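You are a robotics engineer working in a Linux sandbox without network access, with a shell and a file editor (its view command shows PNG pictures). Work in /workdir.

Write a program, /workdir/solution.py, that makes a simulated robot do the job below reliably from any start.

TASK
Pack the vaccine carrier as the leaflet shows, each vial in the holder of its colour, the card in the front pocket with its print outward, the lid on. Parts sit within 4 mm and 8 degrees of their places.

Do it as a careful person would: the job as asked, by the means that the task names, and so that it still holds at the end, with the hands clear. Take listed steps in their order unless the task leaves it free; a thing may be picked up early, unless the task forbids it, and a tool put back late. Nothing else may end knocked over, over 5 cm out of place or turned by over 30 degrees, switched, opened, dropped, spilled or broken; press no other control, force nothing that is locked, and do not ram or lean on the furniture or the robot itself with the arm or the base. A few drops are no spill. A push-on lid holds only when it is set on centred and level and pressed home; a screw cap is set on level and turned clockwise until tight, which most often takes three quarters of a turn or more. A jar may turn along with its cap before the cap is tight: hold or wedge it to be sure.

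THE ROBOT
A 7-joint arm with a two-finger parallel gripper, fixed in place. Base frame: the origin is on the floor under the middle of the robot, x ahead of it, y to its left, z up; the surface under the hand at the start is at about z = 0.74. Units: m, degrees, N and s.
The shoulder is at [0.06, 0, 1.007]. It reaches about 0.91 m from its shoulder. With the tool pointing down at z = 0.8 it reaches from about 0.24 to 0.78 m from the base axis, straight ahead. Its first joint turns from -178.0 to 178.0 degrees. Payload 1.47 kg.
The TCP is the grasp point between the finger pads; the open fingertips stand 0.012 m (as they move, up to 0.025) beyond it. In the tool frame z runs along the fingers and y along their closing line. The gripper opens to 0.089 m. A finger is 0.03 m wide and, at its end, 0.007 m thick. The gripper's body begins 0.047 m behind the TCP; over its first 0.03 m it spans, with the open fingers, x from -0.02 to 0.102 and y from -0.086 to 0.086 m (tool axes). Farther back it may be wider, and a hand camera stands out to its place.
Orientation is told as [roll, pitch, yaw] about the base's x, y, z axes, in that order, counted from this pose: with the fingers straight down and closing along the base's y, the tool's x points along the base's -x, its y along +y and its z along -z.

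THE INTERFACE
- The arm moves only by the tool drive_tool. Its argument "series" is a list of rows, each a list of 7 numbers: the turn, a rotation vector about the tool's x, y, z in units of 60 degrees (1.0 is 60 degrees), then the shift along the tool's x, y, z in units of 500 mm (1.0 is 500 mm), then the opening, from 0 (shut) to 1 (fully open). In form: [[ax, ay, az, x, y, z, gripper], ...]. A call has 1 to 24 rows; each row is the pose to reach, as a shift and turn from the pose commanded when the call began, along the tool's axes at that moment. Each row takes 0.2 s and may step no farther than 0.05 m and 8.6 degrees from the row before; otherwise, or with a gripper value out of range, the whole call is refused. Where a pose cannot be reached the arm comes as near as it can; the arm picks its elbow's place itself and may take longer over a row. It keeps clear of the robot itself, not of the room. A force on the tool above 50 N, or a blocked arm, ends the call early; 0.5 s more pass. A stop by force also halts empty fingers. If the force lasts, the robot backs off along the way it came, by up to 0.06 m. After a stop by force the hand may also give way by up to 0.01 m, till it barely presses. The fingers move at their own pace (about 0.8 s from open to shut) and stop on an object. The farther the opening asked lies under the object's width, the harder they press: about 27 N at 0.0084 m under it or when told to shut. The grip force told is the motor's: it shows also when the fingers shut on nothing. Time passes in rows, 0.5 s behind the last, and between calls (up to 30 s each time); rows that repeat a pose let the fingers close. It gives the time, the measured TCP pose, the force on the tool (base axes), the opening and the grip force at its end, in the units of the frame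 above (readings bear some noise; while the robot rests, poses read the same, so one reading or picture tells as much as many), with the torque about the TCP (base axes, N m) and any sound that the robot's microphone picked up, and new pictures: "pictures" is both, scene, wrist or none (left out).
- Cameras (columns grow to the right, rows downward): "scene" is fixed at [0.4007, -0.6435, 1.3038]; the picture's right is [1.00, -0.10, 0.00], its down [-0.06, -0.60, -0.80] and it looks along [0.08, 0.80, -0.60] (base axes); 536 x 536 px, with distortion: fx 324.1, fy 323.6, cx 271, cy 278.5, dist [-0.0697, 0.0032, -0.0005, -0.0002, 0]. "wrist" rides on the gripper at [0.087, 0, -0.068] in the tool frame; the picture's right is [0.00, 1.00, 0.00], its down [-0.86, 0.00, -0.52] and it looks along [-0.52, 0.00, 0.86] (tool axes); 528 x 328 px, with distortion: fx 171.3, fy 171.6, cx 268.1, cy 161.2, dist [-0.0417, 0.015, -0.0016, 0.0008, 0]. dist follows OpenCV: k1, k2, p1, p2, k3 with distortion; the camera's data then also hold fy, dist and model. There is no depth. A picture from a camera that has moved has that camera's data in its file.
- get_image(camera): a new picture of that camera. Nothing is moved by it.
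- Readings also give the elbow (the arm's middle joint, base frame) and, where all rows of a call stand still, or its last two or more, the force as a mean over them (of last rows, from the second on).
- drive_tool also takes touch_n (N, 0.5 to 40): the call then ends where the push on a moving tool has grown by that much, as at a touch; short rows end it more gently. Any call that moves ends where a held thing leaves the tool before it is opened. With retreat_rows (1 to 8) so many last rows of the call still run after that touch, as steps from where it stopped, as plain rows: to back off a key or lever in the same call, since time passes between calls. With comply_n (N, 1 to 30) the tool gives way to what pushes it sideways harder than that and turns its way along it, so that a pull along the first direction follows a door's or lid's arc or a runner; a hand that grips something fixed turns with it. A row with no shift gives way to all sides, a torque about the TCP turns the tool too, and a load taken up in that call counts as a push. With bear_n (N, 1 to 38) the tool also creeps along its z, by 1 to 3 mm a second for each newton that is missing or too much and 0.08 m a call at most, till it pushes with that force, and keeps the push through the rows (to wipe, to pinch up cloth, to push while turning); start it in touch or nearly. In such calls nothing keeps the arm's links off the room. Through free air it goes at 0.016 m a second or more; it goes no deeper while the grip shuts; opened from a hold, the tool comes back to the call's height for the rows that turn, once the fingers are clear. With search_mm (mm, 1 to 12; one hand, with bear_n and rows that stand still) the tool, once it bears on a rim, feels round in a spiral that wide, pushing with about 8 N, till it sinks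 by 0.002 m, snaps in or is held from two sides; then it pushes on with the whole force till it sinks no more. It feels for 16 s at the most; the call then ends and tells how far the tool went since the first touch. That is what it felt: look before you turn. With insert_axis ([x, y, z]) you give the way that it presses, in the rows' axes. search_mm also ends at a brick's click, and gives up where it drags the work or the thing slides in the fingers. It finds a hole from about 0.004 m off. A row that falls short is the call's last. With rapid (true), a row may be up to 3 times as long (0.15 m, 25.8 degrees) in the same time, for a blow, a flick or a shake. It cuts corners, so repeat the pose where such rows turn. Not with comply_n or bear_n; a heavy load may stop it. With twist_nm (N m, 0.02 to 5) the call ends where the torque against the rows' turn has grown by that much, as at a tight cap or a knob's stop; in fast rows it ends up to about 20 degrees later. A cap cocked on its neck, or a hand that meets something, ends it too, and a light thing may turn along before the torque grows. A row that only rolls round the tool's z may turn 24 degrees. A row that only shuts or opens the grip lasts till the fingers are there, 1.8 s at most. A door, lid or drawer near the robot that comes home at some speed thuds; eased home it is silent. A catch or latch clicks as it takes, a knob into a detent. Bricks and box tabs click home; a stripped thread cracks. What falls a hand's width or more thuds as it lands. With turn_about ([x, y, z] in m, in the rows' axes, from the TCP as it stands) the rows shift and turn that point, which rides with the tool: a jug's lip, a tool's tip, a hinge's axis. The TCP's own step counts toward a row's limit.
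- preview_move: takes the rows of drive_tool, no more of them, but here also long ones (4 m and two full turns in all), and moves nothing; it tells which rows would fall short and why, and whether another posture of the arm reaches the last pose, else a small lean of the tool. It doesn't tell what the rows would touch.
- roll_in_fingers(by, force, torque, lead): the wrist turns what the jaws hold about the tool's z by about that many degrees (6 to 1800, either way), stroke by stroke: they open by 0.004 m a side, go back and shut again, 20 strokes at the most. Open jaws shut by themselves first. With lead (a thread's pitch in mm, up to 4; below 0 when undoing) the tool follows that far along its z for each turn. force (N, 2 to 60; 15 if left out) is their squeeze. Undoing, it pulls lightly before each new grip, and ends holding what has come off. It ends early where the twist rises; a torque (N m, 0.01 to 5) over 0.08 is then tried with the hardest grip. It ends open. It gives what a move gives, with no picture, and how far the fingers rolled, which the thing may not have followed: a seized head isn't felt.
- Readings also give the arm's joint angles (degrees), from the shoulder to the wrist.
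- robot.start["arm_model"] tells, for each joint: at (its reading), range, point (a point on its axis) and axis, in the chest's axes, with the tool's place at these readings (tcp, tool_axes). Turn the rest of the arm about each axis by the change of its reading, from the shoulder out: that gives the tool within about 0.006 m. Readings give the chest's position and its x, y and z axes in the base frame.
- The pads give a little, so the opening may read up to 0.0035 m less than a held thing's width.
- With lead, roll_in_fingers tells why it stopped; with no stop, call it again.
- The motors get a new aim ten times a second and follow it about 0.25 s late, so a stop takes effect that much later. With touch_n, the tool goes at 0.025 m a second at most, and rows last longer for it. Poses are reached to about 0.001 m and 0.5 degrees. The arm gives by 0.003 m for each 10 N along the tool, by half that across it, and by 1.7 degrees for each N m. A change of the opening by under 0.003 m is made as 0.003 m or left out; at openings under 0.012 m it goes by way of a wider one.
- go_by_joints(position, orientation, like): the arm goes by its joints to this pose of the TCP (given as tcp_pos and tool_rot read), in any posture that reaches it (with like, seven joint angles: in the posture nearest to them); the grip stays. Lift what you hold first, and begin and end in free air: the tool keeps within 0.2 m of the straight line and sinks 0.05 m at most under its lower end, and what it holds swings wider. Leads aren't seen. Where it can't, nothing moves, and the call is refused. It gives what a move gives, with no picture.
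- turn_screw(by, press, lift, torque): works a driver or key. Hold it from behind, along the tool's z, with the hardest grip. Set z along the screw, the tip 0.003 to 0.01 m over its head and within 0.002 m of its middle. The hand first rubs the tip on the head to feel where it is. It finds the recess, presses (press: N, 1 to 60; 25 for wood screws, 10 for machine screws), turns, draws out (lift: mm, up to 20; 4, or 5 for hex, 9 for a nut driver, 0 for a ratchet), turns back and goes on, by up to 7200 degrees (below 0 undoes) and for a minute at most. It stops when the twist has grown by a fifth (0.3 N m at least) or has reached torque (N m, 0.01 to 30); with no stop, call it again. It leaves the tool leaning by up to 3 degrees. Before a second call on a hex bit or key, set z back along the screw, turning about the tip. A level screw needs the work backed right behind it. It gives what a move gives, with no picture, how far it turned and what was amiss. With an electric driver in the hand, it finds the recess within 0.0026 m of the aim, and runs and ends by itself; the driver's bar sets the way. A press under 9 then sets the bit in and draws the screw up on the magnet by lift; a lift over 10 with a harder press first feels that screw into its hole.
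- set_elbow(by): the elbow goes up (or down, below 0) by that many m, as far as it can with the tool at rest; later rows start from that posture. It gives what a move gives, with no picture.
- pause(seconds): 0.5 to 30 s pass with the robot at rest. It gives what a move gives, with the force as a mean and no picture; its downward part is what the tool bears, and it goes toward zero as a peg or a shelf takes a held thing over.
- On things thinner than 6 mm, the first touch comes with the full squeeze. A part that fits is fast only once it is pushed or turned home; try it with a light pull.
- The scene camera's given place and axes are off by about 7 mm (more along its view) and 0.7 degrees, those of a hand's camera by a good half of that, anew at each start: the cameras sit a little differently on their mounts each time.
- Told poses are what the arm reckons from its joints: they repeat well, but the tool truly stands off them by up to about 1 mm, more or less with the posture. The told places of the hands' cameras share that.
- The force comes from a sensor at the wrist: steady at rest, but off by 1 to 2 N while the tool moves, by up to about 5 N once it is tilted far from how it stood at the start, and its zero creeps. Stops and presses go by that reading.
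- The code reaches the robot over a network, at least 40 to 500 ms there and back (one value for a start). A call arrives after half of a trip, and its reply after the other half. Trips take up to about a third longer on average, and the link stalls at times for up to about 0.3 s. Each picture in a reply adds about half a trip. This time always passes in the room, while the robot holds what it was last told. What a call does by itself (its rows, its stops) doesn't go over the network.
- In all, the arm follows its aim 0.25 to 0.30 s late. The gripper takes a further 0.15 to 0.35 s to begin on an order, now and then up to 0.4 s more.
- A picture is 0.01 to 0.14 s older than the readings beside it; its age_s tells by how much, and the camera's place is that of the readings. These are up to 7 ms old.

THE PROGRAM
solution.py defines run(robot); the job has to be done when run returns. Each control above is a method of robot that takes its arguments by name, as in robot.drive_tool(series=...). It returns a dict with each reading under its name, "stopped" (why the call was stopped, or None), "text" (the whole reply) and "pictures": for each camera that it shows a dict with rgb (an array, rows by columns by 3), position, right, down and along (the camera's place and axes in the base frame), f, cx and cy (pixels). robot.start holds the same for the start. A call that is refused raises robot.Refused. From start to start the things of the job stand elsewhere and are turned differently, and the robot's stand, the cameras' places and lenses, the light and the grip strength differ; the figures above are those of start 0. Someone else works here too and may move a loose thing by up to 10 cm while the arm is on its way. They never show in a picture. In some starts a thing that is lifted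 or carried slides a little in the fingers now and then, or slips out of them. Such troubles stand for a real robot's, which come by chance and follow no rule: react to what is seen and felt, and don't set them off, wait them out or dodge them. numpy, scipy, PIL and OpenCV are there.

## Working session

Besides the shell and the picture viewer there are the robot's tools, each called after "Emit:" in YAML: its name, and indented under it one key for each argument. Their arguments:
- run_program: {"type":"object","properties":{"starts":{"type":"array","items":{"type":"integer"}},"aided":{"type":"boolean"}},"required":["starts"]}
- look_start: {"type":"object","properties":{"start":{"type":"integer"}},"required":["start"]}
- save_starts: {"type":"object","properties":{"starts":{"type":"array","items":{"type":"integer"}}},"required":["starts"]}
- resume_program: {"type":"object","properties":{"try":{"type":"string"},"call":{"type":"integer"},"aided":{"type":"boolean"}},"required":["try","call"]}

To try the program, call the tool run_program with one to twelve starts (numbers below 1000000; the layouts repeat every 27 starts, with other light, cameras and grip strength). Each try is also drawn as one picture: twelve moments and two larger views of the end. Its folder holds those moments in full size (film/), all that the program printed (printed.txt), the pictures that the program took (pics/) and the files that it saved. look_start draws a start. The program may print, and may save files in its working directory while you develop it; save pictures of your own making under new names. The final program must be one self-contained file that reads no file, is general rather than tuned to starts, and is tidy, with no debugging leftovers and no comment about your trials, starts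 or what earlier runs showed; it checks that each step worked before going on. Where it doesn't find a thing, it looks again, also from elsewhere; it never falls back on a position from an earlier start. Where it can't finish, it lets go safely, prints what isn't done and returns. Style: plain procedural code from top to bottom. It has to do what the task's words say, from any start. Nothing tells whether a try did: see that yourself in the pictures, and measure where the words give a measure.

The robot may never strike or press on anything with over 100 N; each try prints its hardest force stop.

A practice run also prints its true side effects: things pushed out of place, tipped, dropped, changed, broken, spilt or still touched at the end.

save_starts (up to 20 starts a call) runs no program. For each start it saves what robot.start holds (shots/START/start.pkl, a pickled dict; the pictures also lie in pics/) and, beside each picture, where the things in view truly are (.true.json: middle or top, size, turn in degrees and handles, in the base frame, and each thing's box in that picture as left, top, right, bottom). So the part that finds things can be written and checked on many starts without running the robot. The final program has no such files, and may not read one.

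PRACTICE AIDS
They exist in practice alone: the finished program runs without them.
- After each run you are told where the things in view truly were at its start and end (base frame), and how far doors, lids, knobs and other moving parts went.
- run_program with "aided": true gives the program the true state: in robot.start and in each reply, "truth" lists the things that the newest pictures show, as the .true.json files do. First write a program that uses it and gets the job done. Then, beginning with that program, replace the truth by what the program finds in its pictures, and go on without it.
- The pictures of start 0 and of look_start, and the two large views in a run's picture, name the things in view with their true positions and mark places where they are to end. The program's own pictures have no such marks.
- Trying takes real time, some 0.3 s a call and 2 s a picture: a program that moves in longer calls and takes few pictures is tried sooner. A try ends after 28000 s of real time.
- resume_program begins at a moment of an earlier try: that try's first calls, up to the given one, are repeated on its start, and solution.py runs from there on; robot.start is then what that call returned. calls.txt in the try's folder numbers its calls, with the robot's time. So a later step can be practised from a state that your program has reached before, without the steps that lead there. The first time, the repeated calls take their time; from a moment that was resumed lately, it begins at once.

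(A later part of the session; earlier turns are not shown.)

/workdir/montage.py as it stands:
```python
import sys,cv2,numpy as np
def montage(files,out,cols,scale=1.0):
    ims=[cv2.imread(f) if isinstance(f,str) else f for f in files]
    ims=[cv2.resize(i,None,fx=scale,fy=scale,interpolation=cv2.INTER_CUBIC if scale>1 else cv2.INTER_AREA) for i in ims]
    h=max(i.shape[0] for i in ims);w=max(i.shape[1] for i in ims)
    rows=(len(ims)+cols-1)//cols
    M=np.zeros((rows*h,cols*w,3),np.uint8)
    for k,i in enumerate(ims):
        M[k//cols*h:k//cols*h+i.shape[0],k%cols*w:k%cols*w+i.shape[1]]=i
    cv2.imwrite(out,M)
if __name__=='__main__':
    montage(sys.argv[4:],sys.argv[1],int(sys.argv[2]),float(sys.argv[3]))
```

```bash
cd /workdir && cat src/e_plan.py src/f_handle.py src/z_run.py
```

```text
# ---------------------------------------------------------------- choosing a grasp

IMPOSSIBLE = 100
PITCHES = (0, 5, 10, 15, 20, 25)
LEADS = {'holder': 0.060, 'vial': 0.060, 'thermometer': 0.060, 'pack': 0.120, 'cover': 0.040, 'card': 0.050, 'lid': 0.030}


def grasp(width, point, heading, pitch, roll=0, cost=0.0):
    """A way to hold a thing: the tool's pose in its frame, with the fingertips' middle at the point."""
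    tool = frame(*point, heading, pitch, roll) @ DOWN @ frame(z=-tip_length(width))
    return {'tool': tool, 'width': width, 'roll': roll, 'cost': cost + abs(pitch - 8) / 15 + abs(roll) / 3}


def grasps_for(name):
    def dip(pitch):
        return 0.0155 * np.sin(np.radians(abs(pitch)))

    if name == 'holder':
        return [grasp(0.034, (0, 0, 0.0135 + dip(p)), h, p) for h in (90, 270) for p in PITCHES]
    if name == 'vial':
        return [grasp(0.017, (0, 0, 0.039), h, p) for h in range(30, 331, 30) for p in PITCHES]
    if name == 'thermometer':
        return [grasp(0.018 if h % 180 else 0.050, (0, 0, 0.05 - depth), h, p, cost=(0.016 - depth) * 200)
                for h in (0, 90, 180, 270) for p in (-10, *PITCHES) for depth in (0.011, 0.016)]
    if name == 'pack':
        return [grasp(0.022, (x, 0, 0.095), h, p, cost=abs(x) * 200)
                for h in (0, 180) for p in (-10, -5, *PITCHES, 30) for x in (-0.006, -0.003, 0, 0.003, 0.006)]
    if name == 'cover':
        return [grasp(0.018 if h % 180 else 0.060, (0, 0, 0.016 + dip(p)), h, p, cost=0 if h % 180 else 2)
                for h in (0, 90, 180, 270) for p in PITCHES]
    if name == 'card':
        return [grasp(0.002, (0, 0, 0.098 + dip(p)), h, p, cost=p / 8) for h in (90, 270) for p in (0, 5, 10, 15)]
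    return [grasp(0.017, (0, 0, 0.046), h, p, r) for h in (90, 270) for p in (*PITCHES, 30) for r in range(-30, 31, 5)]


def approach_opening(choice):
    return max(choice['width'] + 0.014, 0.02)


def release_opening(choice):
    return max(choice['width'] + 0.006, 0.013)


def effort(tool, opening, lift, obstacles):
    """How awkward a tool pose is: tight, stretched or twisted. lift is how far it must rise straight."""
    twist = abs(coordinates(tool)[3] - outward(tool[:3, 3]))
    reach = max(stretch(tool), stretch(raised(tool, lift)))
    if twist > 140 or reach > REACH or stretch(tool) < FOLDED:
        return IMPOSSIBLE * 10
    room = gap(moved(hand_boxes(opening), tool), obstacles)
    return IMPOSSIBLE * (room < 0) + 1000 * max(0, 0.005 - room) + 100 * max(0, reach - 0.615) + (twist / 100) ** 2


def choose(thing, place):
    """The grasp, and the way to sit in its place, that suit both the picking and the placing best."""
    obstacles, base = boxes_of(others(thing)), place['base']['pose']
    best, least = None, IMPOSSIBLE
    options = [(choice['cost'] + effort(thing['pose'] @ choice['tool'], approach_opening(choice), LEADS[family(thing)], obstacles),
                choice) for choice in grasps_for(family(thing))]
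    for picking, choice in sorted(options, key=lambda option: option[0]):
        for seat, cost in place['seats']:
            if picking + cost < least:
                lift = STATE['table'] + RIM + 0.012 - (base @ seat)[2, 3]
                tool = raised(base @ seat @ choice['tool'], place['drop'])
                total = picking + cost + effort(tool, release_opening(choice), lift, obstacles)
                if total < least:
                    best, least = dict(choice, seat=seat, effort=total), total
    return best


def place_in(base, x, y, z, yaws, entry, leans=(0,), drop=0.0, detour=()):
    """A place in the base thing's frame. entry is the height at which its guides begin, and detour lists the
    shifts along x and heights that lead there. A part may be let go leaning, or as much as drop above its seat."""
    pivot = frame(z=0.005)
    seats = [(frame(x, y, z) @ pivot @ frame(pitch=lean) @ inv(pivot) @ frame(yaw=yaw), abs(lean) * 0.4)
             for yaw in yaws for lean in leans]
    return {'base': base, 'pose': frame(x, y, z, yaws[0]), 'seats': seats, 'entry': entry, 'drop': drop, 'detour': detour}


# ---------------------------------------------------------------- picking

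def refit(thing, views, shift=0.004, height=0.002):
    """Updates a standing thing's pose from the pictures. Tells whether it is still seen there."""
    result = measure(thing, views, shift, height)
    if merit(result) > 0.45:
        thing['pose'] = result['pose']
    return merit(result) > 0.45


def lose(thing, why):
    forget(thing)
    raise RuntimeError(f"the {thing['kind']} {why}")


def sidestep(thing, distance):
    """The shift that lets the camera see a card's face rather than its edge."""
    return -distance * thing['pose'][:3, 0] * (thing['kind'] == 'card')


def measure_hold(thing, view, turns=(0,)):
    """Notes it if a broad thing has slid or swung in the fingers. turns are guesses at how far the pads have turned it."""
    pivot = view['tool'] @ frame(z=0.015)
    freedom = (0.003, 0.002 if any(turns) else 0.0005, 0.004, 4 if thing['kind'] == 'lid' else 0.7, 5, 1.5)
    result = max((fit(thing['kind'], pivot @ frame(roll=turn) @ inv(pivot) @ thing['pose'], [view],
                      boxes_of(others(thing)), freedom, pivot, spans=(7, 4, 2.5, 1.5)) for turn in turns), key=merit)
    corners = MODELS[thing['kind']]['edges'][:, POINT]
    if merit(result) > 0.7 and abs(apply(result['pose'], corners) - apply(thing['pose'], corners)).max() > 0.002:
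        thing['pose'], thing['hold'] = result['pose'], inv(view['tool']) @ result['pose']


def pick(thing):
    """Looks at the thing from afar and from close by, grips it and lifts it clear."""
    grip = thing['grip']
    views = [watch(top_of(thing) + sidestep(thing, 0.10), 0.22, *coordinates(thing['pose'] @ grip['tool'])[3:])]
    review(views[0], top_of(thing))
    if not refit(thing, views):
        lose(thing, 'is not where it was')
    set_opening(approach_opening(grip))
    travel(frame(*sidestep(thing, 0.05)) @ raised(thing['pose'] @ grip['tool'], 0.035))
    views.append(look())
    if merit(measure(thing, views[1:])) < 0.35 or not refit(thing, views):
        lose(thing, 'is not where it was')
    glide(raised(thing['pose'] @ grip['tool'], 0.022))
    if glide(thing['pose'] @ grip['tool'], 0.003, touch_n=4):
        lose(thing, 'cannot be reached: the fingers met something')
    width = set_opening(grip['width'] - (0.004 if thing['kind'] == 'cover' else 0.012))
    if width < STATE['opening'] + 0.0005 or not -0.004 < width - grip['width'] < 0.003 + abs(grip['roll']) / 5000:
        set_opening(approach_opening(grip))
        lose(thing, 'is not between the fingers as it should be')
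    hold = inv(STATE['tool']) @ thing['pose']
    pinch = apply(hold @ grip['tool'], [0, 0, tip_length(grip['width'])])
    thing.update(hold=frame(y=-pinch[1]) @ hold, origin=thing['pose'])
    STATE['held'] = thing
    rise(0.015)
    if grip['roll']:
        measure_hold(thing, look(), np.linspace(0, -grip['roll'], 4))


# ---------------------------------------------------------------- placing

SHIFTS = ((0, 0), (0, 0), (0.0015, 0), (-0.0015, 0), (0, 0.0015), (0, -0.0015))


def over(thing, place, height, shift=(0, 0)):
    """The tool pose that holds the thing over its seat, its underside at this height above the table."""
    seat = place['base']['pose'] @ frame(*shift) @ thing['grip']['seat']
    return raised(seat, STATE['table'] + height - seat[2, 3]) @ inv(thing['hold'])


def line_up(thing, place):
    """Brings the held thing to just above its place, measuring the carrier and the hold on the way."""
    for _ in range(3):
        travel(over(thing, place, RIM + 0.014))
        view = look()
        if track_carrier(view):
            break
    if family(thing) in ('holder', 'cover', 'lid'):
        measure_hold(thing, view)
    glide(over(thing, place, RIM + 0.014), 0.02)
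    if place['entry'] < RIM:
        glide(over(thing, place, place['entry'] + 0.014), 0.02)
    if family(thing) == 'vial':
        refit(place['base'], [look()], 0.001, 0.0003)


def lower(thing, place, shift):
    """Lowers the held thing by touch. Tells whether it came down to its seat."""
    floor = (place['base']['pose'] @ thing['grip']['seat'])[2, 3] - STATE['table']
    way = [(shift[0] + aside, height, 0.002) for aside, height in place['detour']]
    way += [(shift[0], floor + 0.008, 0.003), (shift[0], floor + (place['drop'] or -0.005), 0.001)]
    glide(over(thing, place, place['entry'] + 0.014, (way[0][0], shift[1])), 0.01)
    for x, height, pace in way:
        if glide(over(thing, place, height, (x, shift[1])), pace, touch_n=3.5):
            break
    return thing['pose'][2, 3] - STATE['table'] - floor < (0.004 if thing['kind'] == 'lid' else 0.008)


def let_go(thing, pose):
    STATE['held'] = None
    thing['pose'] = pose
    set_opening(release_opening(thing['grip']))
    glide(raised(STATE['tool'], 0.025), 0.01)
    rise()


def put(thing, place):
    """Sets the held thing in its place; where it catches on an edge, it is tried a little to the side."""
    for shift in SHIFTS:
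        line_up(thing, place)
        if lower(thing, place, shift):
            return let_go(thing, place['base']['pose'] @ place['pose'])
        glide(raised(STATE['tool'], 0.012), 0.01)
    raise RuntimeError(f"the {thing['kind']} does not go into its place")


def put_back(thing):
    """Sets the held thing down, by touch, where it was taken from."""
    tool = thing['origin'] @ inv(thing['hold'])
    travel(overhead(tool))
    if not glide(raised(tool, 0.01), 0.004, touch_n=4):
        glide(raised(tool, -0.008), 0.001, touch_n=3)
    let_go(thing, thing['origin'])


def seated(thing, place):
    """Tells whether the pictures show the thing in its place. A thing seen beside it keeps the pose that it is seen in."""
    kind, views = thing['kind'], []
    for turn in None, -80, 80:
        thing['pose'] = place['base']['pose'] @ place['pose']
        if turn or kind == 'card':
            point = top_of(thing) + sidestep(thing, 0.12)
            views.append(watch(point, 0.17, outward(point) + (turn or 100), 10))
        else:
            views.append(look())
        if not track_carrier(views[-1]):
            views = [look()]
        wanted = place['base']['pose'] @ place['pose']
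        freedom = (0.003, 0.003, 0.002, 1.5, 1.5, 2 if MODELS[kind]['period'] else 0)
        result = fit(kind, wanted, views, boxes_of(others(thing)), freedom, wanted @ frame(z=height_of(thing) / 2))
        error = frame(z=-height_of(thing) / 2) @ inv(wanted) @ result['pose'] @ frame(z=height_of(thing) / 2)
        if merit(result) > 0.45 and abs(error[:3, 3]).max() < 0.004 and max(tilt_of(error), abs(yaw_of(error))) < 7:
            thing['pose'] = wanted
            if family(thing) == 'holder':
                refit(thing, views, 0.002, 0.0003)
            return True
    thing['pose'] = result['pose']
    if merit(result) < 0.45:
        forget(thing)
    return False


def press(lid):
    """Pushes the lid home with the shut fingers on the middle of its handle."""
    set_opening(0)
    tool = lid['pose'] @ grasp(0, (0, 0, height_of(lid)), 270, 0)['tool']
    travel(raised(tool, 0.012))
    if not glide(raised(tool, -0.008), 0.001, touch_n=3):
        raise RuntimeError("the lid's handle is not under the fingers")
    drive([STATE['tool']] * 15, bear_n=36, comply_n=3)
    drive([raised(STATE['tool'], 0.005 * row) for row in range(1, 11)])


# ---------------------------------------------------------------- the job

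ATTEMPTS = 7


def free_hand():
    """Gets the hand empty and clear of everything."""
    if STATE['held']:
        put_back(STATE['held'])
    rise()
    if STATE['awkward']:
        go_home()


def fell_in(kind, place):
    """Tells whether a part that was lost right above its place has dropped into it."""
    wanted = place['base']['pose'] @ place['pose']
    if not missing(kind) or not any(norm(point[:2] - wanted[:2, 3]) < 0.01 for point in STATE['last places']):
        return None
    thing = {'kind': kind, 'pose': wanted, 'packed': False}
    STATE['things'].append(thing)
    return thing if seated(thing, place) else None


def next_part(kind, place):
    """The nearest loose part of the kind that the hand can take to the place."""
    def loose():
        return [thing for thing in STATE['things'] if thing['kind'] == kind and not thing['packed']]

    if STATE['last places'] or not loose():
        survey()
    for thing in sorted(loose(), key=lambda thing: thing['pose'][0 if kind == 'pack' else 1, 3]):
        thing['grip'] = choose(thing, place)
        if thing['grip']:
            return thing
    raise RuntimeError(f'no {kind} is to be seen' if not loose() else f'there is no room to grip the {kind}')


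def pack(kind, place):
    """Puts one part of the kind in its place, starting over after each setback. Tells whether it is there."""
    for _ in range(ATTEMPTS):
        try:
            free_hand()
            thing = fell_in(kind, place)
            if not thing:
                thing = next_part(kind, place)
                pick(thing)
                put(thing, place)
            if kind == 'lid' and seated(thing, place):
                press(thing)
            if not missing(kind) and seated(thing, place):
                thing['packed'] = True
                return True
            print(f'Setback: the {kind} is not seen in its place.')
        except (RuntimeError, STATE['robot'].Refused) as setback:
            print(f'Setback: {setback}.')
    return False


def named(kind):
    return next(thing for thing in STATE['things'] if thing['kind'] == kind)


def leaflet_steps():
    """What goes where, in the leaflet's order; each place is worked out when its turn comes."""
    carrier = STATE['carrier']
    for colour in 'orange', 'green':
        yield colour + ' holder', place_in(carrier, BAYS[colour], 0, PLATFORM, (0, 180), RAILS, range(-6, 7))
    for colour in 'orange', 'green':
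        for y in CELLS:
            yield colour + ' vial', place_in(named(colour + ' holder'), 0, y, 0.004, range(0, 360, 30), PLATFORM + 0.028)
    yield 'thermometer', place_in(carrier, 0, 0, PLATFORM, (0, 180), RAILS)
    for x, y, yaw in (-0.0855, 0, 0), (0, -0.0855, 90), (0, 0.0855, 90), (0.0855, 0, 0):
        yield 'pack', place_in(carrier, x, y, 0.020, (yaw, yaw + 180), RIM)
    yield 'cover', place_in(carrier, 0, 0, 0.099, (0, 180), 0.132, drop=0.0007)
    yield 'card', place_in(carrier, -0.1275, 0, 0.053, (0,), RIM, drop=0.002)
    yield 'lid', place_in(carrier, 0, 0, RIM - 0.009, (0, 180), RIM, detour=((0.004, RIM + 0.0035), (0.0005, RIM + 0.0035)))


def begin(robot):
    STATE.update(robot=robot, things=[], held=None, mount=np.eye(4), table=0.74, opening=FULL_OPENING, headroom=0.025,
                 shoulder=np.add(robot.start['chest position'], robot.start['arm_model']['point'][1]))
    STATE['last places'] = []
    note(robot.start)
    STATE['camera'] = apply(inv(STATE['tool']), robot.start['pictures']['wrist']['position'])
    go_home()
    find_carrier()
    survey()


def run(robot):
    begin(robot)
    for kind, place in leaflet_steps():
        if not pack(kind, place):
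            print('Not done:', kind)
            break
    free_hand()
    travel(frame(0.42, 0.08, 1.08, 192) @ DOWN)
```

```bash
cd /workdir && cat tail.py && cat dev.py && cat vw.py && cat t7.py && cat exp2.py && ls runs
```

```text
# ======== dev logging
import pickle as _pk, time as _tm, traceback as _tb, copy as _cp, builtins as _bi
_LOG=[];_TXT=[];_N=[1];_TR=[None]
def dbg(*a): _TXT.append(' '.join(str(x) for x in a))
def print(*a): dbg('PRINT',*a);_bi.print(*a)
def ps(T): return '(%.4f %.4f %.4f y%.1f t%.1f)'%(*T[:3,3],yaw_of(T),tilt_of(T))
def rs(r): return ps(r['pose'])+' e%.2f c%.2f n%d'%(r['edges'],r['colour'],r['seen'])
def _snapstate(): return _cp.deepcopy({k:v for k,v in STATE.items() if k not in('robot','reply')})
def _centre(h): return apply(h['pose'],[0,0,height_of(h)/2])
def _true(h):
    if not _TR[0]: return None
    word={'cover':'cover','pack':'pack','card':'card','lid':'lid','vial':'capped','holder':'holder','thermometer':'thermo','carrier':'vaccine carrier'}[family(h)]
    T=[t for t in _TR[0] if word in t['name'] or (word=='cover' and 'pad' in t['name'])]
    return min(T,key=lambda t:norm(np.array(t['centre'])-_centre(h))) if T else None
def look():
    r=STATE['robot'].get_image(camera='wrist');pic=r['pictures']['wrist']
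    v=make_view(pic,STATE['tool'],STATE['reply']['width']);v['id']=len(_LOG)
    who='/'.join(f.name for f in _tb.extract_stack()[-5:-1] if f.name not in('run','_run0','<module>','w','pack'))
    small=dict(pic,rgb=cv2.imencode('.jpg',np.asarray(pic['rgb'],np.uint8)[:,:,::-1],[cv2.IMWRITE_JPEG_QUALITY,96,cv2.IMWRITE_JPEG_SAMPLING_FACTOR,cv2.IMWRITE_JPEG_SAMPLING_FACTOR_444])[1])
    T=r.get('truth');_TR[0]=T['things'] if isinstance(T,dict) else T
    _LOG.append(dict(pic=small,tool=STATE['tool'],width=STATE['reply']['width'],state=_snapstate(),who=who,truth=_TR[0],call=_N[0]))
    dbg('LOOK',v['id'],who,'call',_N[0],np.round(coordinates(STATE['tool']),3).tolist(),'q',np.round(STATE['reply']['joint angles']).astype(int).tolist())
    _N[0]+=1
    h=STATE['held'];t=h and _true(h)
    if t: dbg('  TRUTH',h['kind'],t['name'],'tool-frame diff',np.round((np.array(t['centre'])-_centre(h))@STATE['tool'][:3,:3]*1000,1).tolist(),'tilt',t['tilt'],'w',STATE['reply']['width'])
    return v
_drive0=drive
def drive(poses,**o):
    try: return _drive0(poses,**o)
    finally:
        r=STATE['reply'];_N[0]+=1;err=norm(STATE['tool'][:3,3]-poses[-1][:3,3])
        if r['stopped'] or err>.003 or o or norm(r['contact_force'])>6: dbg('  drive',_N[0]-1,o,'t',r['time_s'],'stop',(r['stopped'] or '')[:60],'err %.4f'%err,r['tcp_pos'],'F',r['contact_force'],'w',r['width'],r['joint angles'] if err>.003 and not r['stopped'] else '')
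        for k in r:
            if 'sound' in k or 'hear' in k: dbg('  SOUND',_N[0]-1,r[k])
_fit0=fit
def fit(kind,pose,views,*a,**k):
    r=_fit0(kind,pose,views,*a,**k)
    st=_tb.extract_stack();who=st[-3 if st[-2].name=='measure' else -2].name
    if who!='search' and (who!='review' or (merit(r)<.45 and r['seen']>.3*len(MODELS[kind]['edges']))):
        d=inv(pose)@r['pose']
        dbg('  fit',who,kind,[v.get('id') for v in views],rs(r),'d',np.round(d[:3,3]*1000,1).tolist(),np.round(Rotation.from_matrix(d[:3,:3]).as_rotvec(degrees=True),1).tolist())
    return r
def _wrap(name,before=None,after=None):
    f=globals()[name]
    def w(*a,**k):
        if before: before(*a,**k)
        r=f(*a,**k)
        if after: after(r,*a,**k)
        return r
    globals()[name]=w
def _count(*a): _N[0]+=1
_wrap('go_home',None,_count)
_wrap('search',None,lambda r,kind,views,*a,**k: dbg('  search',kind,[v.get('id') for v in views],'; '.join(rs(x) for x in r)))
_wrap('choose',None,lambda c,t,p: dbg('PLAN',t['kind'],*(['effort %.1f'%c['effort'],np.round(coordinates(t['pose']@c['tool']),3).tolist(),np.round(coordinates(p['base']['pose']@c['seat']@c['tool']),3).tolist()] if c else ['NONE'])))
_wrap('pick',None,lambda r,t: dbg('PICKED',t['kind'],STATE['reply']['width'],STATE['reply']['gripper_force'],STATE['reply']['contact_force']))
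_wrap('lower',None,lambda r,t,p,s: dbg('LOWERED',t['kind'],r,s,'depth %.1f'%(1000*(t['pose']-p['base']['pose']@t['grip']['seat'])[2,3]),STATE['reply']['contact_force'],ps(inv(p['base']['pose'])@t['pose'])))
def _seated(r,t,p):
    q=_true(t);s=''
    if q: s='true-wanted %s tilt %s'%(np.round((np.array(q['centre'])-apply(p['base']['pose']@p['pose'],[0,0,height_of(t)/2]))@STATE['carrier']['pose'][:3,:3]*1000,1).tolist(),q['tilt'])
    dbg('SEATED',t['kind'],r,s)
_wrap('seated',None,_seated)
_run0=run
def run(robot):
    t=_tm.process_time()
    try: globals().get('experiment',_run0)(robot)
    except Exception: print(_tb.format_exc())
    dbg('END cpu %.0f time'%(_tm.process_time()-t),STATE['reply']['time_s'],'calls',_N[0],'pics',len(_LOG))
    _pk.dump(dict(log=_LOG,end=_snapstate()),open('log.pkl','wb'));open('dbg.txt','w').write('\n'.join(_TXT)+'\n')
    _bi.print(_TXT[-1])
import pickle,time,glob,json,sys,cv2,numpy as np
from montage import montage
for f in sorted(glob.glob('/workdir/src/[a-z]_*.py')): exec(compile(open(f).read(),f,'exec'))
STATE.update(mount=np.eye(4),things=[])
NOBOX=np.zeros((0,5,3))
def tool_from(r): return frame(*r['tcp_pos'],*r['tool_rot'][::-1])@DOWN
def oldviews(path): return [make_view(c,tool_from(r),r['width']) for t,c,r in pickle.load(open(path,'rb'))]
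def canvas(view,sc): return cv2.resize(np.clip(view['rgb'],0,255).astype(np.uint8)[:,:,::-1],None,fx=sc,fy=sc,interpolation=cv2.INTER_CUBIC)
def dot(im,p,sc,col,r=1.2): cv2.circle(im,tuple(int(v) for v in ((p+.5)*sc-.5)*8),int(r*8),col,-1,cv2.LINE_AA,3)
def overlay(im,view,kind,pose,rest,sc):
    e,pts,off,pull=trace(view,kind,pose,rest,1.5)
    for p,o in zip(project(view,pts)[0],off): dot(im,p,sc,(0,255,0) if abs(o)<.7 else (0,0,255) if np.isfinite(o) else (255,0,255))
def crop(im,view,pose,sc,w=140,h=110,z=.04):
    c=project(view,apply(pose,[[0,0,z]]))[0][0]
    x=int(np.clip(c[0]-w/2,0,528-w)*sc);y=int(np.clip(c[1]-h/2,0,328-h)*sc)
    return im[y:y+int(h*sc),x:x+int(w*sc)]
def show(view,kind,pose,rest=NOBOX,sc=3,w=140,h=110,text='',z=.04):
    im=canvas(view,sc);overlay(im,view,kind,pose,rest,sc);im=crop(im,view,pose,sc,w,h,z).copy()
    cv2.putText(im,text,(4,16),0,.5,(0,255,255),1);return im
def ps(T): return '(%.4f %.4f %.4f y%.1f t%.1f)'%(*T[:3,3],yaw_of(T),tilt_of(T))
def rs(r): return ps(r['pose'])+' e%.2f c%.2f n%d'%(r['edges'],r['colour'],r['seen'])
def load(run):
    D=pickle.load(open(f'/workdir/runs/{run}/log.pkl','rb'))
    STATE.update(D['end'])
    for l in D['log']:
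        if np.ndim(l['pic']['rgb'])<3: l['pic']['rgb']=cv2.imdecode(l['pic']['rgb'],1)[:,:,::-1]
    V=[dict(make_view(l['pic'],l['tool'],l['width']),id=i) for i,l in enumerate(D['log'])]
    return D,V
def dims(kind,cases,zs=.0005):
    """cases: (mount,pose,views,rest). Fits per group: dz, growth in x, growth in y (mm), with z of each case held."""
    M=MODELS[kind];E0=M['edges'].copy();G=int(E0[-1,GROUP])+1;g=E0[:,GROUP].astype(int)
    def basis(e):
        o=np.zeros((len(e),3,3));o[:,0,2]=1
        n=unit(np.cross(e[:,ALONG],[0,0,1]));vert=e[:,ALONG][:,2]!=0;n[vert]=[0,1,0]
        ref=e[:,POINT] if kind!='x' else 0
        n*=np.sign((n*ref).sum(1)+1e-12)[:,None]
        o[:,1,0]=n[:,0];o[:,2,1]=n[:,1];return o
    tot=np.zeros((G,3));poses=[c[1] for c in cases]
    for span in(3,3,2,1.5,1.5):
        A=[];b=[]
        for k,(mount,_,views,rest) in enumerate(cases):
            STATE['mount']=mount
            for v in views:
                e,p,off,pull=trace(v,kind,poses[k],rest,span);f=np.isfinite(off)
                if not f.any(): continue
                e,p,off,pull=e[f],p[f],off[f],pull[f]
                r=np.zeros((len(e),3*G+3*len(cases)));loc=pull@poses[k][:3,:3];B=np.einsum('nkj,nj->nk',basis(e),loc)
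                for j in range(3): r[np.arange(len(e)),3*e[:,GROUP].astype(int)+j]=B[:,j]
                r[:,3*G+3*k:3*G+3*k+3]=levers(poses[k],p,pull)[:,[0,1,5]]
                A.append(r);b.append(off)
        A=np.vstack(A);b=np.hstack(b);x=np.zeros(A.shape[1])
        for w in(2,1,.5,.4):
            W=1/(1+((b-A@x)/w)**2)/.25;x=np.linalg.solve(A.T*W@A+np.eye(len(x))/.01**2,A.T@(W*b))
        tot+=x[:3*G].reshape(G,3)
        M['edges']=E0.copy();M['edges'][:,POINT]+=np.einsum('nk,nkj->nj',tot[g],basis(E0))
        for k in range(len(cases)): s=x[3*G+3*k:][:3];poses[k]=poses[k]@nudge([s[0],s[1],0,0,0,s[2]])
    print(kind,'n',len(b),'mad %.2f'%np.median(abs(b-A@x)),'(dz,gx,gy) per group:',np.round(tot*1000,1).tolist());M['edges']=E0
from dev import *
# python3 vw.py run ids cols scale x0 y0 x1 y1 [o]  -> v/a.png ; o = overlay the state at that look
D,V=load(sys.argv[1]);ims=[];sc=float(sys.argv[4]);x0,y0,x1,y1=[int(int(a)*sc) for a in sys.argv[5:9]]
for i in map(int,sys.argv[2].split(',')):
    im=canvas(V[i],sc)
    if len(sys.argv)>9:
        STATE.update(D['log'][i]['state'])
        for t in STATE['things']: overlay(im,V[i],t['kind'],t['pose'],boxes_of(others(t)),sc)
    im=im[y0:y1,x0:x1].copy();cv2.putText(im,str(i),(4,20),0,.7,(0,255,255),2);ims.append(im)
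montage(ims,'v/a.png',int(sys.argv[3]))
from dev import *
import re
def state_from(run):
    things=[]
    for l in open(f'runs/{run}/dbg.txt'):
        if l.startswith('PLAN'): break
        m=re.match(r'  (search|fit find_carrier) ([a-z ]+) \[',l)
        if not m: continue
        P=[frame(*map(float,g)) for g in re.findall(r'\((\S+) (\S+) (\S+) y(\S+) t',l)]
        if m[2]=='carrier': things=[]
        things+=[dict(kind=m[2],pose=p,packed=False) for p in P]
    D=pickle.load(open('runs/009_start0/log.pkl','rb'))
    STATE.update(D['end']);STATE.update(things=things,carrier=things[0],table=things[0]['pose'][2,3])
if __name__=='__main__':
    state_from('011_start21');c=STATE['carrier'];print(STATE['shoulder'])
    def named(w): return [t for t in STATE['things'] if w in t['kind']]
    for col in BAYS:
        h=named(col+' holder')[0];h['pose']=c['pose']@frame(BAYS[col],0,PLATFORM)
        for v,y in zip(named(col+' vial'),CELLS): v['pose']=h['pose']@frame(0,y,.004)
    t=named('thermometer')[0];obs=boxes_of(others(t))
    for ch in grasps_for('thermometer'):
        a=t['pose']@ch['tool'];r=[]
        for yaw in 0,180:
            b=c['pose']@frame(0,0,PLATFORM,yaw)@ch['tool'];r.append('%.0f/%.1f'%(effort(b,release_opening(ch),.115,obs),1000*gap(moved(hand_boxes(release_opening(ch)),b),obs)))
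        print(np.round(coordinates(a),3)[2:5],'pick %.0f/%.1f'%(effort(a,approach_opening(ch),.06,obs),1000*gap(moved(hand_boxes(approach_opening(ch)),a),obs)),r)
def experiment(robot):
    begin(robot);c=STATE['carrier']
    steps={k:p for k,p in leaflet_steps()};place=steps['cover']
    def tr(tag):
        look();q=_true(named('cover'))
        dbg('COVER',tag,q and (np.round(apply(inv(c['pose']),q['centre'])*1000,1).tolist(),q['tilt'],q['yaw'],q['foot_top_z'],q['size']),'w',STATE['reply']['width'],STATE['reply']['gripper_force'],STATE['reply']['contact_force'],'tool',np.round(apply(inv(c['pose']),STATE['tool'][:3,3])*1000,1).tolist())
        return q
    for h in .1035,.1015,.0995:
        t=next_part('cover',place);pick(t);line_up(t,place);tr('hover')
        glide(over(t,place,.108),.003);tr('108')
        glide(over(t,place,h),.001);tr('%.4f'%h)
        STATE['held']=None
        set_opening(.018);tr('open18')
        set_opening(.024);tr('open24')
        glide(raised(STATE['tool'],.006),.002);tr('up6')
        glide(raised(STATE['tool'],.02),.01);q=tr('up26')
        rise();t['pose']=c['pose']@place['pose'];seated(t,place)
        if q and q['tilt']>5: break
002_start1
004_start2
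005_start2
006_start2
007_start2
008_start4
009_start0
009_start3
010_start0
011_start12
011_start17
011_start21
011_start3
011_start4
011_start7
012_start3
012_start4
013_start3
013_start4
014_start3
014_start4
015_start4
```

View /workdir/start0/pics/000_scene.png

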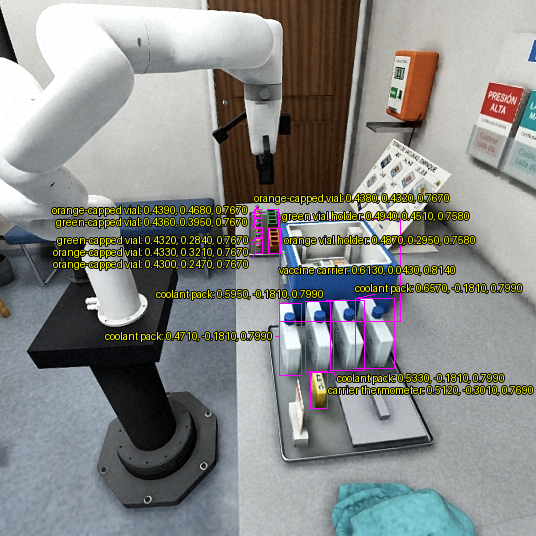

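```bash
cd /workdir && cat runs/015_start4/dbg.txt | cut -c1-220 | sed -n 20,120p
```

```text
  search thermometer [7, 6] (0.4630 -0.2045 0.7431 y-0.3 t0.0) e0.98 c0.92 n100
  search card [7, 6] (0.4147 -0.2646 0.7434 y-0.4 t0.0) e0.92 c0.62 n78
  search cover [7, 6] (0.5692 -0.2444 0.7438 y-0.1 t0.0) e0.96 c1.00 n160
  search lid [9, 8] (0.6142 0.4269 0.7409 y93.3 t0.0) e0.96 c1.00 n169
  search green holder [9, 8] (0.4314 0.5381 0.7434 y-0.1 t0.0) e1.00 c0.86 n132
  search orange holder [9, 8] (0.4314 0.3822 0.7439 y-0.1 t0.0) e0.99 c0.82 n132
  search green vial [9, 8] (0.3764 0.3684 0.7441 y0.0 t0.0) e0.90 c1.00 n98; (0.3763 0.5901 0.7427 y0.0 t0.0) e0.88 c1.00 n96; (0.3761 0.4421 0.7427 y0.0 t0.0) e0.81 c1.00 n73; (0.3765 0.4793 0.7434 y0.0 t0.0) e0.79 c1.0
  search orange vial [9, 8] (0.3764 0.3314 0.7438 y0.0 t0.0) e0.92 c0.94 n92; (0.3760 0.5164 0.7429 y0.0 t0.0) e0.84 c1.00 n91; (0.3765 0.5531 0.7431 y0.0 t0.0) e0.81 c1.00 n97; (0.3764 0.4054 0.7433 y0.0 t0.0) e0.82 c0.
PLAN cover effort 1.1 [0.569, -0.24, 0.787, 89.906, 10.0, 0.0] [0.575, 0.144, 0.883, 271.703, 10.0, -0.0]
LOOK 10 experiment/pick/watch call 26 [0.57, -0.19, 0.912, 89.9, 10.4, -0.1] q [-17, 15, 0, 109, -12, 54, 80]
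  fit refit cover [10] (0.5697 -0.2444 0.7432 y0.2 t0.0) e0.96 c1.00 n80 d [0.5, -0.0, -0.6] [0.0, 0.0, 0.3]
LOOK 11 experiment/pick call 31 [0.57, -0.24, 0.822, 90.3, 10.2, -0.2] q [-23, 26, 0, 110, -14, 42, 77]
  fit pick cover [11] (0.5698 -0.2440 0.7437 y-0.2 t0.0) e0.90 c1.00 n71 d [0.1, 0.4, 0.6] [0.0, 0.0, -0.5]
  fit refit cover [10, 11] (0.5697 -0.2442 0.7440 y-0.1 t0.0) e0.91 c1.00 n152 d [0.0, 0.2, 0.8] [0.0, 0.0, -0.3]
  drive 33 {'touch_n': 4} t 74.6 stop  err 0.0004 [0.5701, -0.24, 0.7875] F [0.2, 0.3, -0.2] w 0.032 
PICKED cover 0.0156 3.0 [0.2, -0.3, -0.1]
LOOK 12 experiment/line_up call 39 [0.575, 0.144, 0.945, 271.7, 9.9, 0.1] q [-13, 13, 28, 107, 4, 59, -80]
  TRUTH cover foam cover tool-frame diff [0.0, 0.5, -0.4] tilt 0 w 0.0156
  fit track_carrier carrier [12] (0.5750 0.1482 0.7402 y1.7 t0.0) e1.00 c0.90 n93 d [-0.1, -0.2, -0.0] [0.0, 0.0, 0.0]
  fit <genexpr> cover [12] (0.5731 0.1483 0.9022 y-178.4 t1.5) e0.63 c1.00 n52 d [1.5, -0.4, 1.1] [1.2, -0.8, -0.1]
LOOK 13 experiment/tr call 42 [0.575, 0.144, 0.93, 271.7, 9.9, 0.1] q [-13, 14, 28, 108, 4, 57, -80]
  TRUTH cover foam cover tool-frame diff [0.2, 0.1, -1.2] tilt 0 w 0.0156
COVER hover ([0.0, -0.2, 162.8], 0, 92.0, [0.886, 0.919], [0.134, 0.134, 0.032]) w 0.0156 3.2 [-0.4, 0.2, -0.8] tool [-0.1, -4.3, 189.6]
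LOOK 14 experiment/tr call 44 [0.575, 0.144, 0.892, 271.7, 9.9, 0.1] q [-13, 17, 27, 111, 2, 51, -80]
  TRUTH cover foam cover tool-frame diff [-0.3, 0.3, -0.5] tilt 0 w 0.0156
COVER 108 ([0.0, -0.2, 123.8], 0, 92.0, [0.848, 0.881], [0.134, 0.134, 0.032]) w 0.0156 2.6 [-0.4, -0.1, -0.4] tool [-0.3, -4.0, 151.4]
LOOK 15 experiment/tr call 46 [0.575, 0.144, 0.888, 271.7, 10.4, 0.0] q [-13, 18, 27, 112, 3, 51, -81]
  TRUTH cover foam cover tool-frame diff [-0.1, 0.9, -0.4] tilt 0 w 0.0156
COVER 0.1035 ([1.0, -0.2, 119.8], 0, 92.0, [0.844, 0.877], [0.134, 0.134, 0.032]) w 0.0156 2.9 [-0.8, 0.2, -0.7] tool [0.1, -4.4, 147.4]
LOOK 16 experiment/tr call 48 [0.575, 0.144, 0.888, 271.7, 10.4, 0.0] q [-13, 18, 27, 112, 3, 51, -81]
COVER open18 ([1.0, -0.2, 115.8], 0, 92.0, [0.84, 0.872], [0.134, 0.134, 0.032]) w 0.0179 0.0 [-0.8, 0.1, -0.5] tool [0.1, -4.4, 147.6]
LOOK 17 experiment/tr call 50 [0.575, 0.144, 0.888, 271.7, 10.4, 0.0] q [-13, 18, 27, 112, 3, 51, -81]
COVER open24 ([1.0, -0.2, 115.8], 0, 92.0, [0.84, 0.872], [0.134, 0.134, 0.032]) w 0.0239 0.1 [-0.7, 0.2, -0.4] tool [0.1, -4.4, 147.6]
LOOK 18 experiment/tr call 52 [0.575, 0.144, 0.893, 271.7, 10.4, 0.1] q [-13, 17, 27, 111, 3, 52, -81]
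COVER up6 ([1.0, -0.2, 115.8], 0, 92.0, [0.84, 0.872], [0.134, 0.134, 0.032]) w 0.0239 0.1 [-0.4, -0.1, -0.4] tool [-0.4, -4.6, 152.9]
LOOK 19 experiment/tr call 54 [0.575, 0.144, 0.914, 271.7, 10.4, 0.0] q [-13, 15, 27, 110, 4, 55, -81]
COVER up26 ([1.0, -0.2, 115.8], 0, 92.0, [0.84, 0.872], [0.134, 0.134, 0.032]) w 0.0239 0.1 [-0.4, -0.1, -0.9] tool [-0.4, -4.6, 173.6]
LOOK 20 experiment/seated call 56 [0.575, 0.144, 0.94, 271.7, 10.4, 0.1] q [-13, 14, 27, 107, 5, 58, -81]
  fit track_carrier carrier [20] (0.5751 0.1484 0.7402 y1.7 t0.0) e1.00 c1.00 n95 d [0.1, 0.2, -0.0] [0.0, 0.0, -0.0]
  fit seated cover [20] (0.5749 0.1484 0.8400 y1.4 t0.1) e0.92 c1.00 n72 d [-0.2, 0.0, 0.8] [-0.1, 0.0, -0.3]
SEATED cover True true-wanted [0.9, -0.4, 1.3] tilt 0
PLAN cover effort 1.3 [0.575, 0.144, 0.883, 271.712, 10.0, -0.0] [0.575, 0.144, 0.883, 271.712, 10.0, -0.0]
LOOK 21 experiment/pick/watch call 58 [0.577, 0.094, 1.008, 271.8, 9.8, 0.2] q [-17, 9, 25, 101, 6, 70, -86]
  fit refit cover [21] (0.5751 0.1484 0.8402 y1.4 t0.0) e1.00 c1.00 n80 d [0.0, -0.0, 1.0] [0.0, 0.0, -0.3]
LOOK 22 experiment/pick call 62 [0.574, 0.144, 0.919, 271.3, 10.4, -0.1] q [-13, 15, 27, 109, 4, 55, -81]
  fit pick cover [22] (0.5750 0.1486 0.8404 y1.5 t0.0) e0.86 c1.00 n72 d [-0.1, 0.3, 0.2] [0.0, 0.0, 0.1]
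  fit refit cover [21, 22] (0.5751 0.1484 0.8400 y1.5 t0.0) e0.92 c1.00 n152 d [-0.0, 0.1, -0.3] [0.0, 0.0, 0.0]
  drive 64 {'touch_n': 4} t 119.0 stop  err 0.0005 [0.5756, 0.1442, 0.8834] F [-0.2, -0.1, -0.1] w 0.032 
PICKED cover 0.0156 2.8 [-0.7, 0.1, -0.7]
LOOK 23 experiment/line_up call 69 [0.575, 0.144, 0.946, 271.5, 9.9, 0.0] q [-12, 13, 27, 107, 4, 60, -80]
  TRUTH cover foam cover tool-frame diff [-0.2, 0.5, -0.6] tilt 0 w 0.0156
  fit track_carrier carrier [23] (0.5750 0.1482 0.7402 y1.7 t0.0) e1.00 c0.90 n92 d [-0.1, -0.2, -0.0] [0.0, 0.0, -0.0]
  fit <genexpr> cover [23] (0.5735 0.1485 0.9031 y1.6 t1.2) e0.63 c1.00 n52 d [-1.0, 0.2, 1.1] [-1.2, 0.4, 0.1]
LOOK 24 experiment/tr call 72 [0.575, 0.144, 0.929, 272.0, 9.9, 0.0] q [-12, 14, 26, 108, 4, 57, -81]
  TRUTH cover foam cover tool-frame diff [-0.1, 0.3, -0.7] tilt 0 w 0.0156
COVER hover ([0.0, -0.2, 161.8], 0, 92.0, [0.886, 0.918], [0.134, 0.134, 0.032]) w 0.0156 2.9 [-0.5, 0.1, -0.4] tool [-0.3, -4.3, 189.2]
LOOK 25 experiment/tr call 74 [0.575, 0.144, 0.892, 272.0, 9.9, 0.0] q [-12, 17, 26, 111, 3, 52, -81]
  TRUTH cover foam cover tool-frame diff [0.1, 0.4, -0.8] tilt 0 w 0.0156
COVER 108 ([0.0, -0.2, 124.8], 0, 92.0, [0.849, 0.881], [0.134, 0.134, 0.032]) w 0.0156 3.7 [-0.5, 0.3, -0.3] tool [-0.4, -4.4, 152.0]
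LOOK 26 experiment/tr call 76 [0.575, 0.144, 0.885, 271.5, 9.9, 0.0] q [-12, 18, 26, 112, 3, 51, -80]
  TRUTH cover foam cover tool-frame diff [0.2, 0.3, -0.7] tilt 0 w 0.0156
COVER 0.1015 ([0.0, -0.2, 117.8], 0, 91.0, [0.842, 0.874], [0.134, 0.134, 0.032]) w 0.0156 3.4 [-0.4, 0.1, -0.4] tool [-0.3, -4.5, 145.1]
LOOK 27 experiment/tr call 78 [0.575, 0.144, 0.885, 271.5, 9.9, 0.0] q [-12, 18, 26, 112, 3, 51, -80]
COVER open18 ([0.0, -0.2, 115.8], 0, 91.0, [0.84, 0.872], [0.134, 0.134, 0.032]) w 0.0179 0.0 [-0.5, 0.0, -0.3] tool [-0.2, -4.5, 145.2]
LOOK 28 experiment/tr call 80 [0.575, 0.145, 0.885, 271.5, 9.9, 0.0] q [-12, 18, 26, 112, 3, 51, -80]
COVER open24 ([0.0, -0.2, 115.8], 0, 91.0, [0.84, 0.872], [0.134, 0.134, 0.032]) w 0.0239 0.0 [-0.3, -0.1, -0.4] tool [-0.3, -3.4, 145.2]
LOOK 29 experiment/tr call 82 [0.575, 0.144, 0.891, 271.5, 9.9, 0.0] q [-12, 17, 26, 111, 3, 51, -80]
COVER up6 ([0.0, -0.2, 115.8], 0, 91.0, [0.84, 0.872], [0.134, 0.134, 0.032]) w 0.0239 0.0 [-0.5, -0.1, -0.2] tool [-0.2, -4.6, 151.0]
LOOK 30 experiment/tr call 84 [0.575, 0.144, 0.911, 271.5, 9.9, 0.0] q [-12, 16, 26, 110, 4, 54, -80]
COVER up26 ([0.0, -0.2, 115.8], 0, 91.0, [0.84, 0.872], [0.134, 0.134, 0.032]) w 0.0239 0.2 [-0.3, 0.2, -0.2] tool [-0.0, -4.2, 170.6]
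LOOK 31 experiment/seated call 86 [0.575, 0.144, 0.94, 271.5, 9.9, 0.0] q [-12, 14, 26, 107, 4, 59, -80]
  fit track_carrier carrier [31] (0.5752 0.1481 0.7402 y1.7 t0.0) e0.97 c1.00 n95 d [0.2, -0.1, 0.0] [0.0, 0.0, 0.0]
  fit seated cover [31] (0.5747 0.1482 0.8404 y1.3 t0.3) e0.92 c1.00 n72 d [-0.6, 0.1, 1.2] [-0.3, 0.1, -0.4]
SEATED cover True true-wanted [-0.2, -0.1, 1.3] tilt 0
PLAN cover effort 1.3 [0.575, 0.144, 0.883, 271.725, 10.0, 0.0] [0.575, 0.144, 0.883, 271.725, 10.0, 0.0]
LOOK 32 experiment/pick/watch call 88 [0.577, 0.093, 1.008, 271.5, 9.9, 0.0] q [-16, 9, 24, 100, 6, 70, -86]
  fit refit cover [32] (0.5746 0.1483 0.8402 y1.4 t0.0) e1.00 c1.00 n80 d [-0.6, 0.2, 1.0] [0.0, 0.0, -0.3]
LOOK 33 experiment/pick call 92 [0.575, 0.144, 0.918, 271.5, 10.4, -0.1] q [-12, 15, 26, 109, 4, 55, -81]
  fit pick cover [33] (0.5745 0.1484 0.8407 y1.4 t0.0) e0.86 c1.00 n71 d [-0.2, 0.1, 0.4] [0.0, 0.0, -0.0]
  fit refit cover [32, 33] (0.5745 0.1483 0.8405 y1.4 t0.0) e0.93 c1.00 n151 d [-0.1, 0.1, 0.2] [0.0, 0.0, -0.0]
  drive 94 {'touch_n': 4} t 155.9 stop  err 0.0005 [0.575, 0.1438, 0.8835] F [-0.2, 0.0, 0.2] w 0.032 
PICKED cover 0.0156 2.7 [-0.4, -0.1, -1.0]
LOOK 34 experiment/line_up call 99 [0.576, 0.144, 0.945, 272.0, 9.9, 0.0] q [-12, 13, 26, 106, 5, 60, -81]
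  TRUTH cover foam cover tool-frame diff [-1.2, 0.6, 0.3] tilt 0 w 0.0156
  fit track_carrier carrier [34] (0.5750 0.1481 0.7402 y1.7 t0.0) e1.00 c0.90 n92 d [-0.2, 0.0, 0.0] [0.0, 0.0, 0.0]
  fit <genexpr> cover [34] (0.5738 0.1479 0.9027 y2.0 t1.5) e0.61 c1.00 n51 d [-1.6, -0.2, 0.8] [-1.2, 0.9, 0.1]
LOOK 35 experiment/tr call 102 [0.575, 0.143, 0.929, 271.5, 9.9, 0.1] q [-11, 14, 25, 108, 4, 57, -81]
  TRUTH cover foam cover tool-frame diff [-0.9, 0.0, -0.4] tilt 0 w 0.0156
COVER hover ([-0.1, -1.1, 161.8], 0, 91.0, [0.886, 0.918], [0.134, 0.134, 0.032]) w 0.0156 3.2 [-0.3, -0.2, -0.4] tool [-0.2, -4.7, 189.2]
LOOK 36 experiment/tr call 104 [0.575, 0.143, 0.892, 272.0, 9.8, 0.1] q [-11, 17, 25, 111, 3, 52, -81]
  TRUTH cover foam cover tool-frame diff [-0.9, 0.4, -0.3] tilt 0 w 0.0156
COVER 108 ([-0.1, -1.1, 123.8], 0, 92.0, [0.848, 0.88], [0.134, 0.134, 0.032]) w 0.0156 2.9 [-0.2, 0.3, -0.5] tool [-0.5, -4.7, 151.3]
LOOK 37 experiment/tr call 106 [0.575, 0.144, 0.882, 272.0, 9.9, 0.1] q [-11, 18, 25, 112, 3, 50, -81]
  TRUTH cover foam cover tool-frame diff [-0.5, 0.8, -0.5] tilt 0 w 0.0156
COVER 0.0995 ([1.0, -0.1, 114.8], 0, 92.0, [0.839, 0.871], [0.134, 0.134, 0.032]) w 0.0156 2.9 [-0.7, 0.1, -0.4] tool [0.1, -4.1, 142.0]
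LOOK 38 experiment/tr call 108 [0.575, 0.144, 0.882, 272.0, 9.9, 0.1] q [-11, 18, 25, 112, 3, 50, -81]
COVER open18 ([3.0, 0.8, 94.8], 22, 92.0, [0.796, 0.875], [0.134, 0.134, 0.032]) w 0.0179 0.0 [-0.5, 0.1, -0.3] tool [0.1, -4.1, 142.1]
LOOK 39 experiment/tr call 110 [0.575, 0.144, 0.882, 272.0, 9.9, 0.1] q [-11, 18, 25, 112, 3, 50, -81]
COVER open24 ([4.0, 0.8, 95.8], 22, 92.0, [0.796, 0.875], [0.134, 0.134, 0.032]) w 0.0239 0.1 [-0.5, 0.1, -0.2] tool [0.1, -4.1, 142.1]
LOOK 40 experiment/tr call 112 [0.575, 0.144, 0.888, 272.0, 9.9, 0.1] q [-11, 17, 25, 111, 3, 51, -81]
COVER up6 ([4.0, 0.8, 95.8], 22, 92.0, [0.796, 0.875], [0.134, 0.134, 0.032]) w 0.0239 0.0 [-0.7, 0.0, -0.5] tool [0.2, -4.4, 148.1]
```

```bash
cd /workdir && python3 vw.py 015_start4 11,12,13,20,37,39 2 1.5 0 0 528 328 o; sed -n 120,140p runs/015_start4/dbg.txt | cut -c1-200
```

```text
COVER up6 ([4.0, 0.8, 95.8], 22, 92.0, [0.796, 0.875], [0.134, 0.134, 0.032]) w 0.0239 0.0 [-0.7, 0.0, -0.5] tool [0.2, -4.4, 148.1]
LOOK 41 experiment/tr call 114 [0.575, 0.144, 0.909, 272.0, 9.9, 0.1] q [-11, 16, 25, 110, 4, 54, -81]
COVER up26 ([4.0, 0.8, 95.8], 22, 92.0, [0.796, 0.875], [0.134, 0.134, 0.032]) w 0.0239 0.0 [-0.6, 0.2, -0.3] tool [0.2, -4.3, 168.4]
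LOOK 42 experiment/seated call 116 [0.576, 0.144, 0.94, 272.0, 9.9, 0.1] q [-11, 14, 25, 107, 4, 59, -81]
  fit track_carrier carrier [42] (0.5743 0.1481 0.7402 y1.7 t0.0) e1.00 c1.00 n94 d [-0.7, 0.1, -0.1] [0.0, 0.0, -0.1]
  fit seated cover [42] (0.5760 0.1491 0.8413 y1.8 t0.7) e0.71 c0.75 n72 d [1.7, 0.9, 2.2] [-0.0, -0.7, 0.1]
SEATED cover True true-wanted [4.7, 0.7, -18.7] tilt 22
END cpu 6 time 181.7 calls 117 pics 43
```

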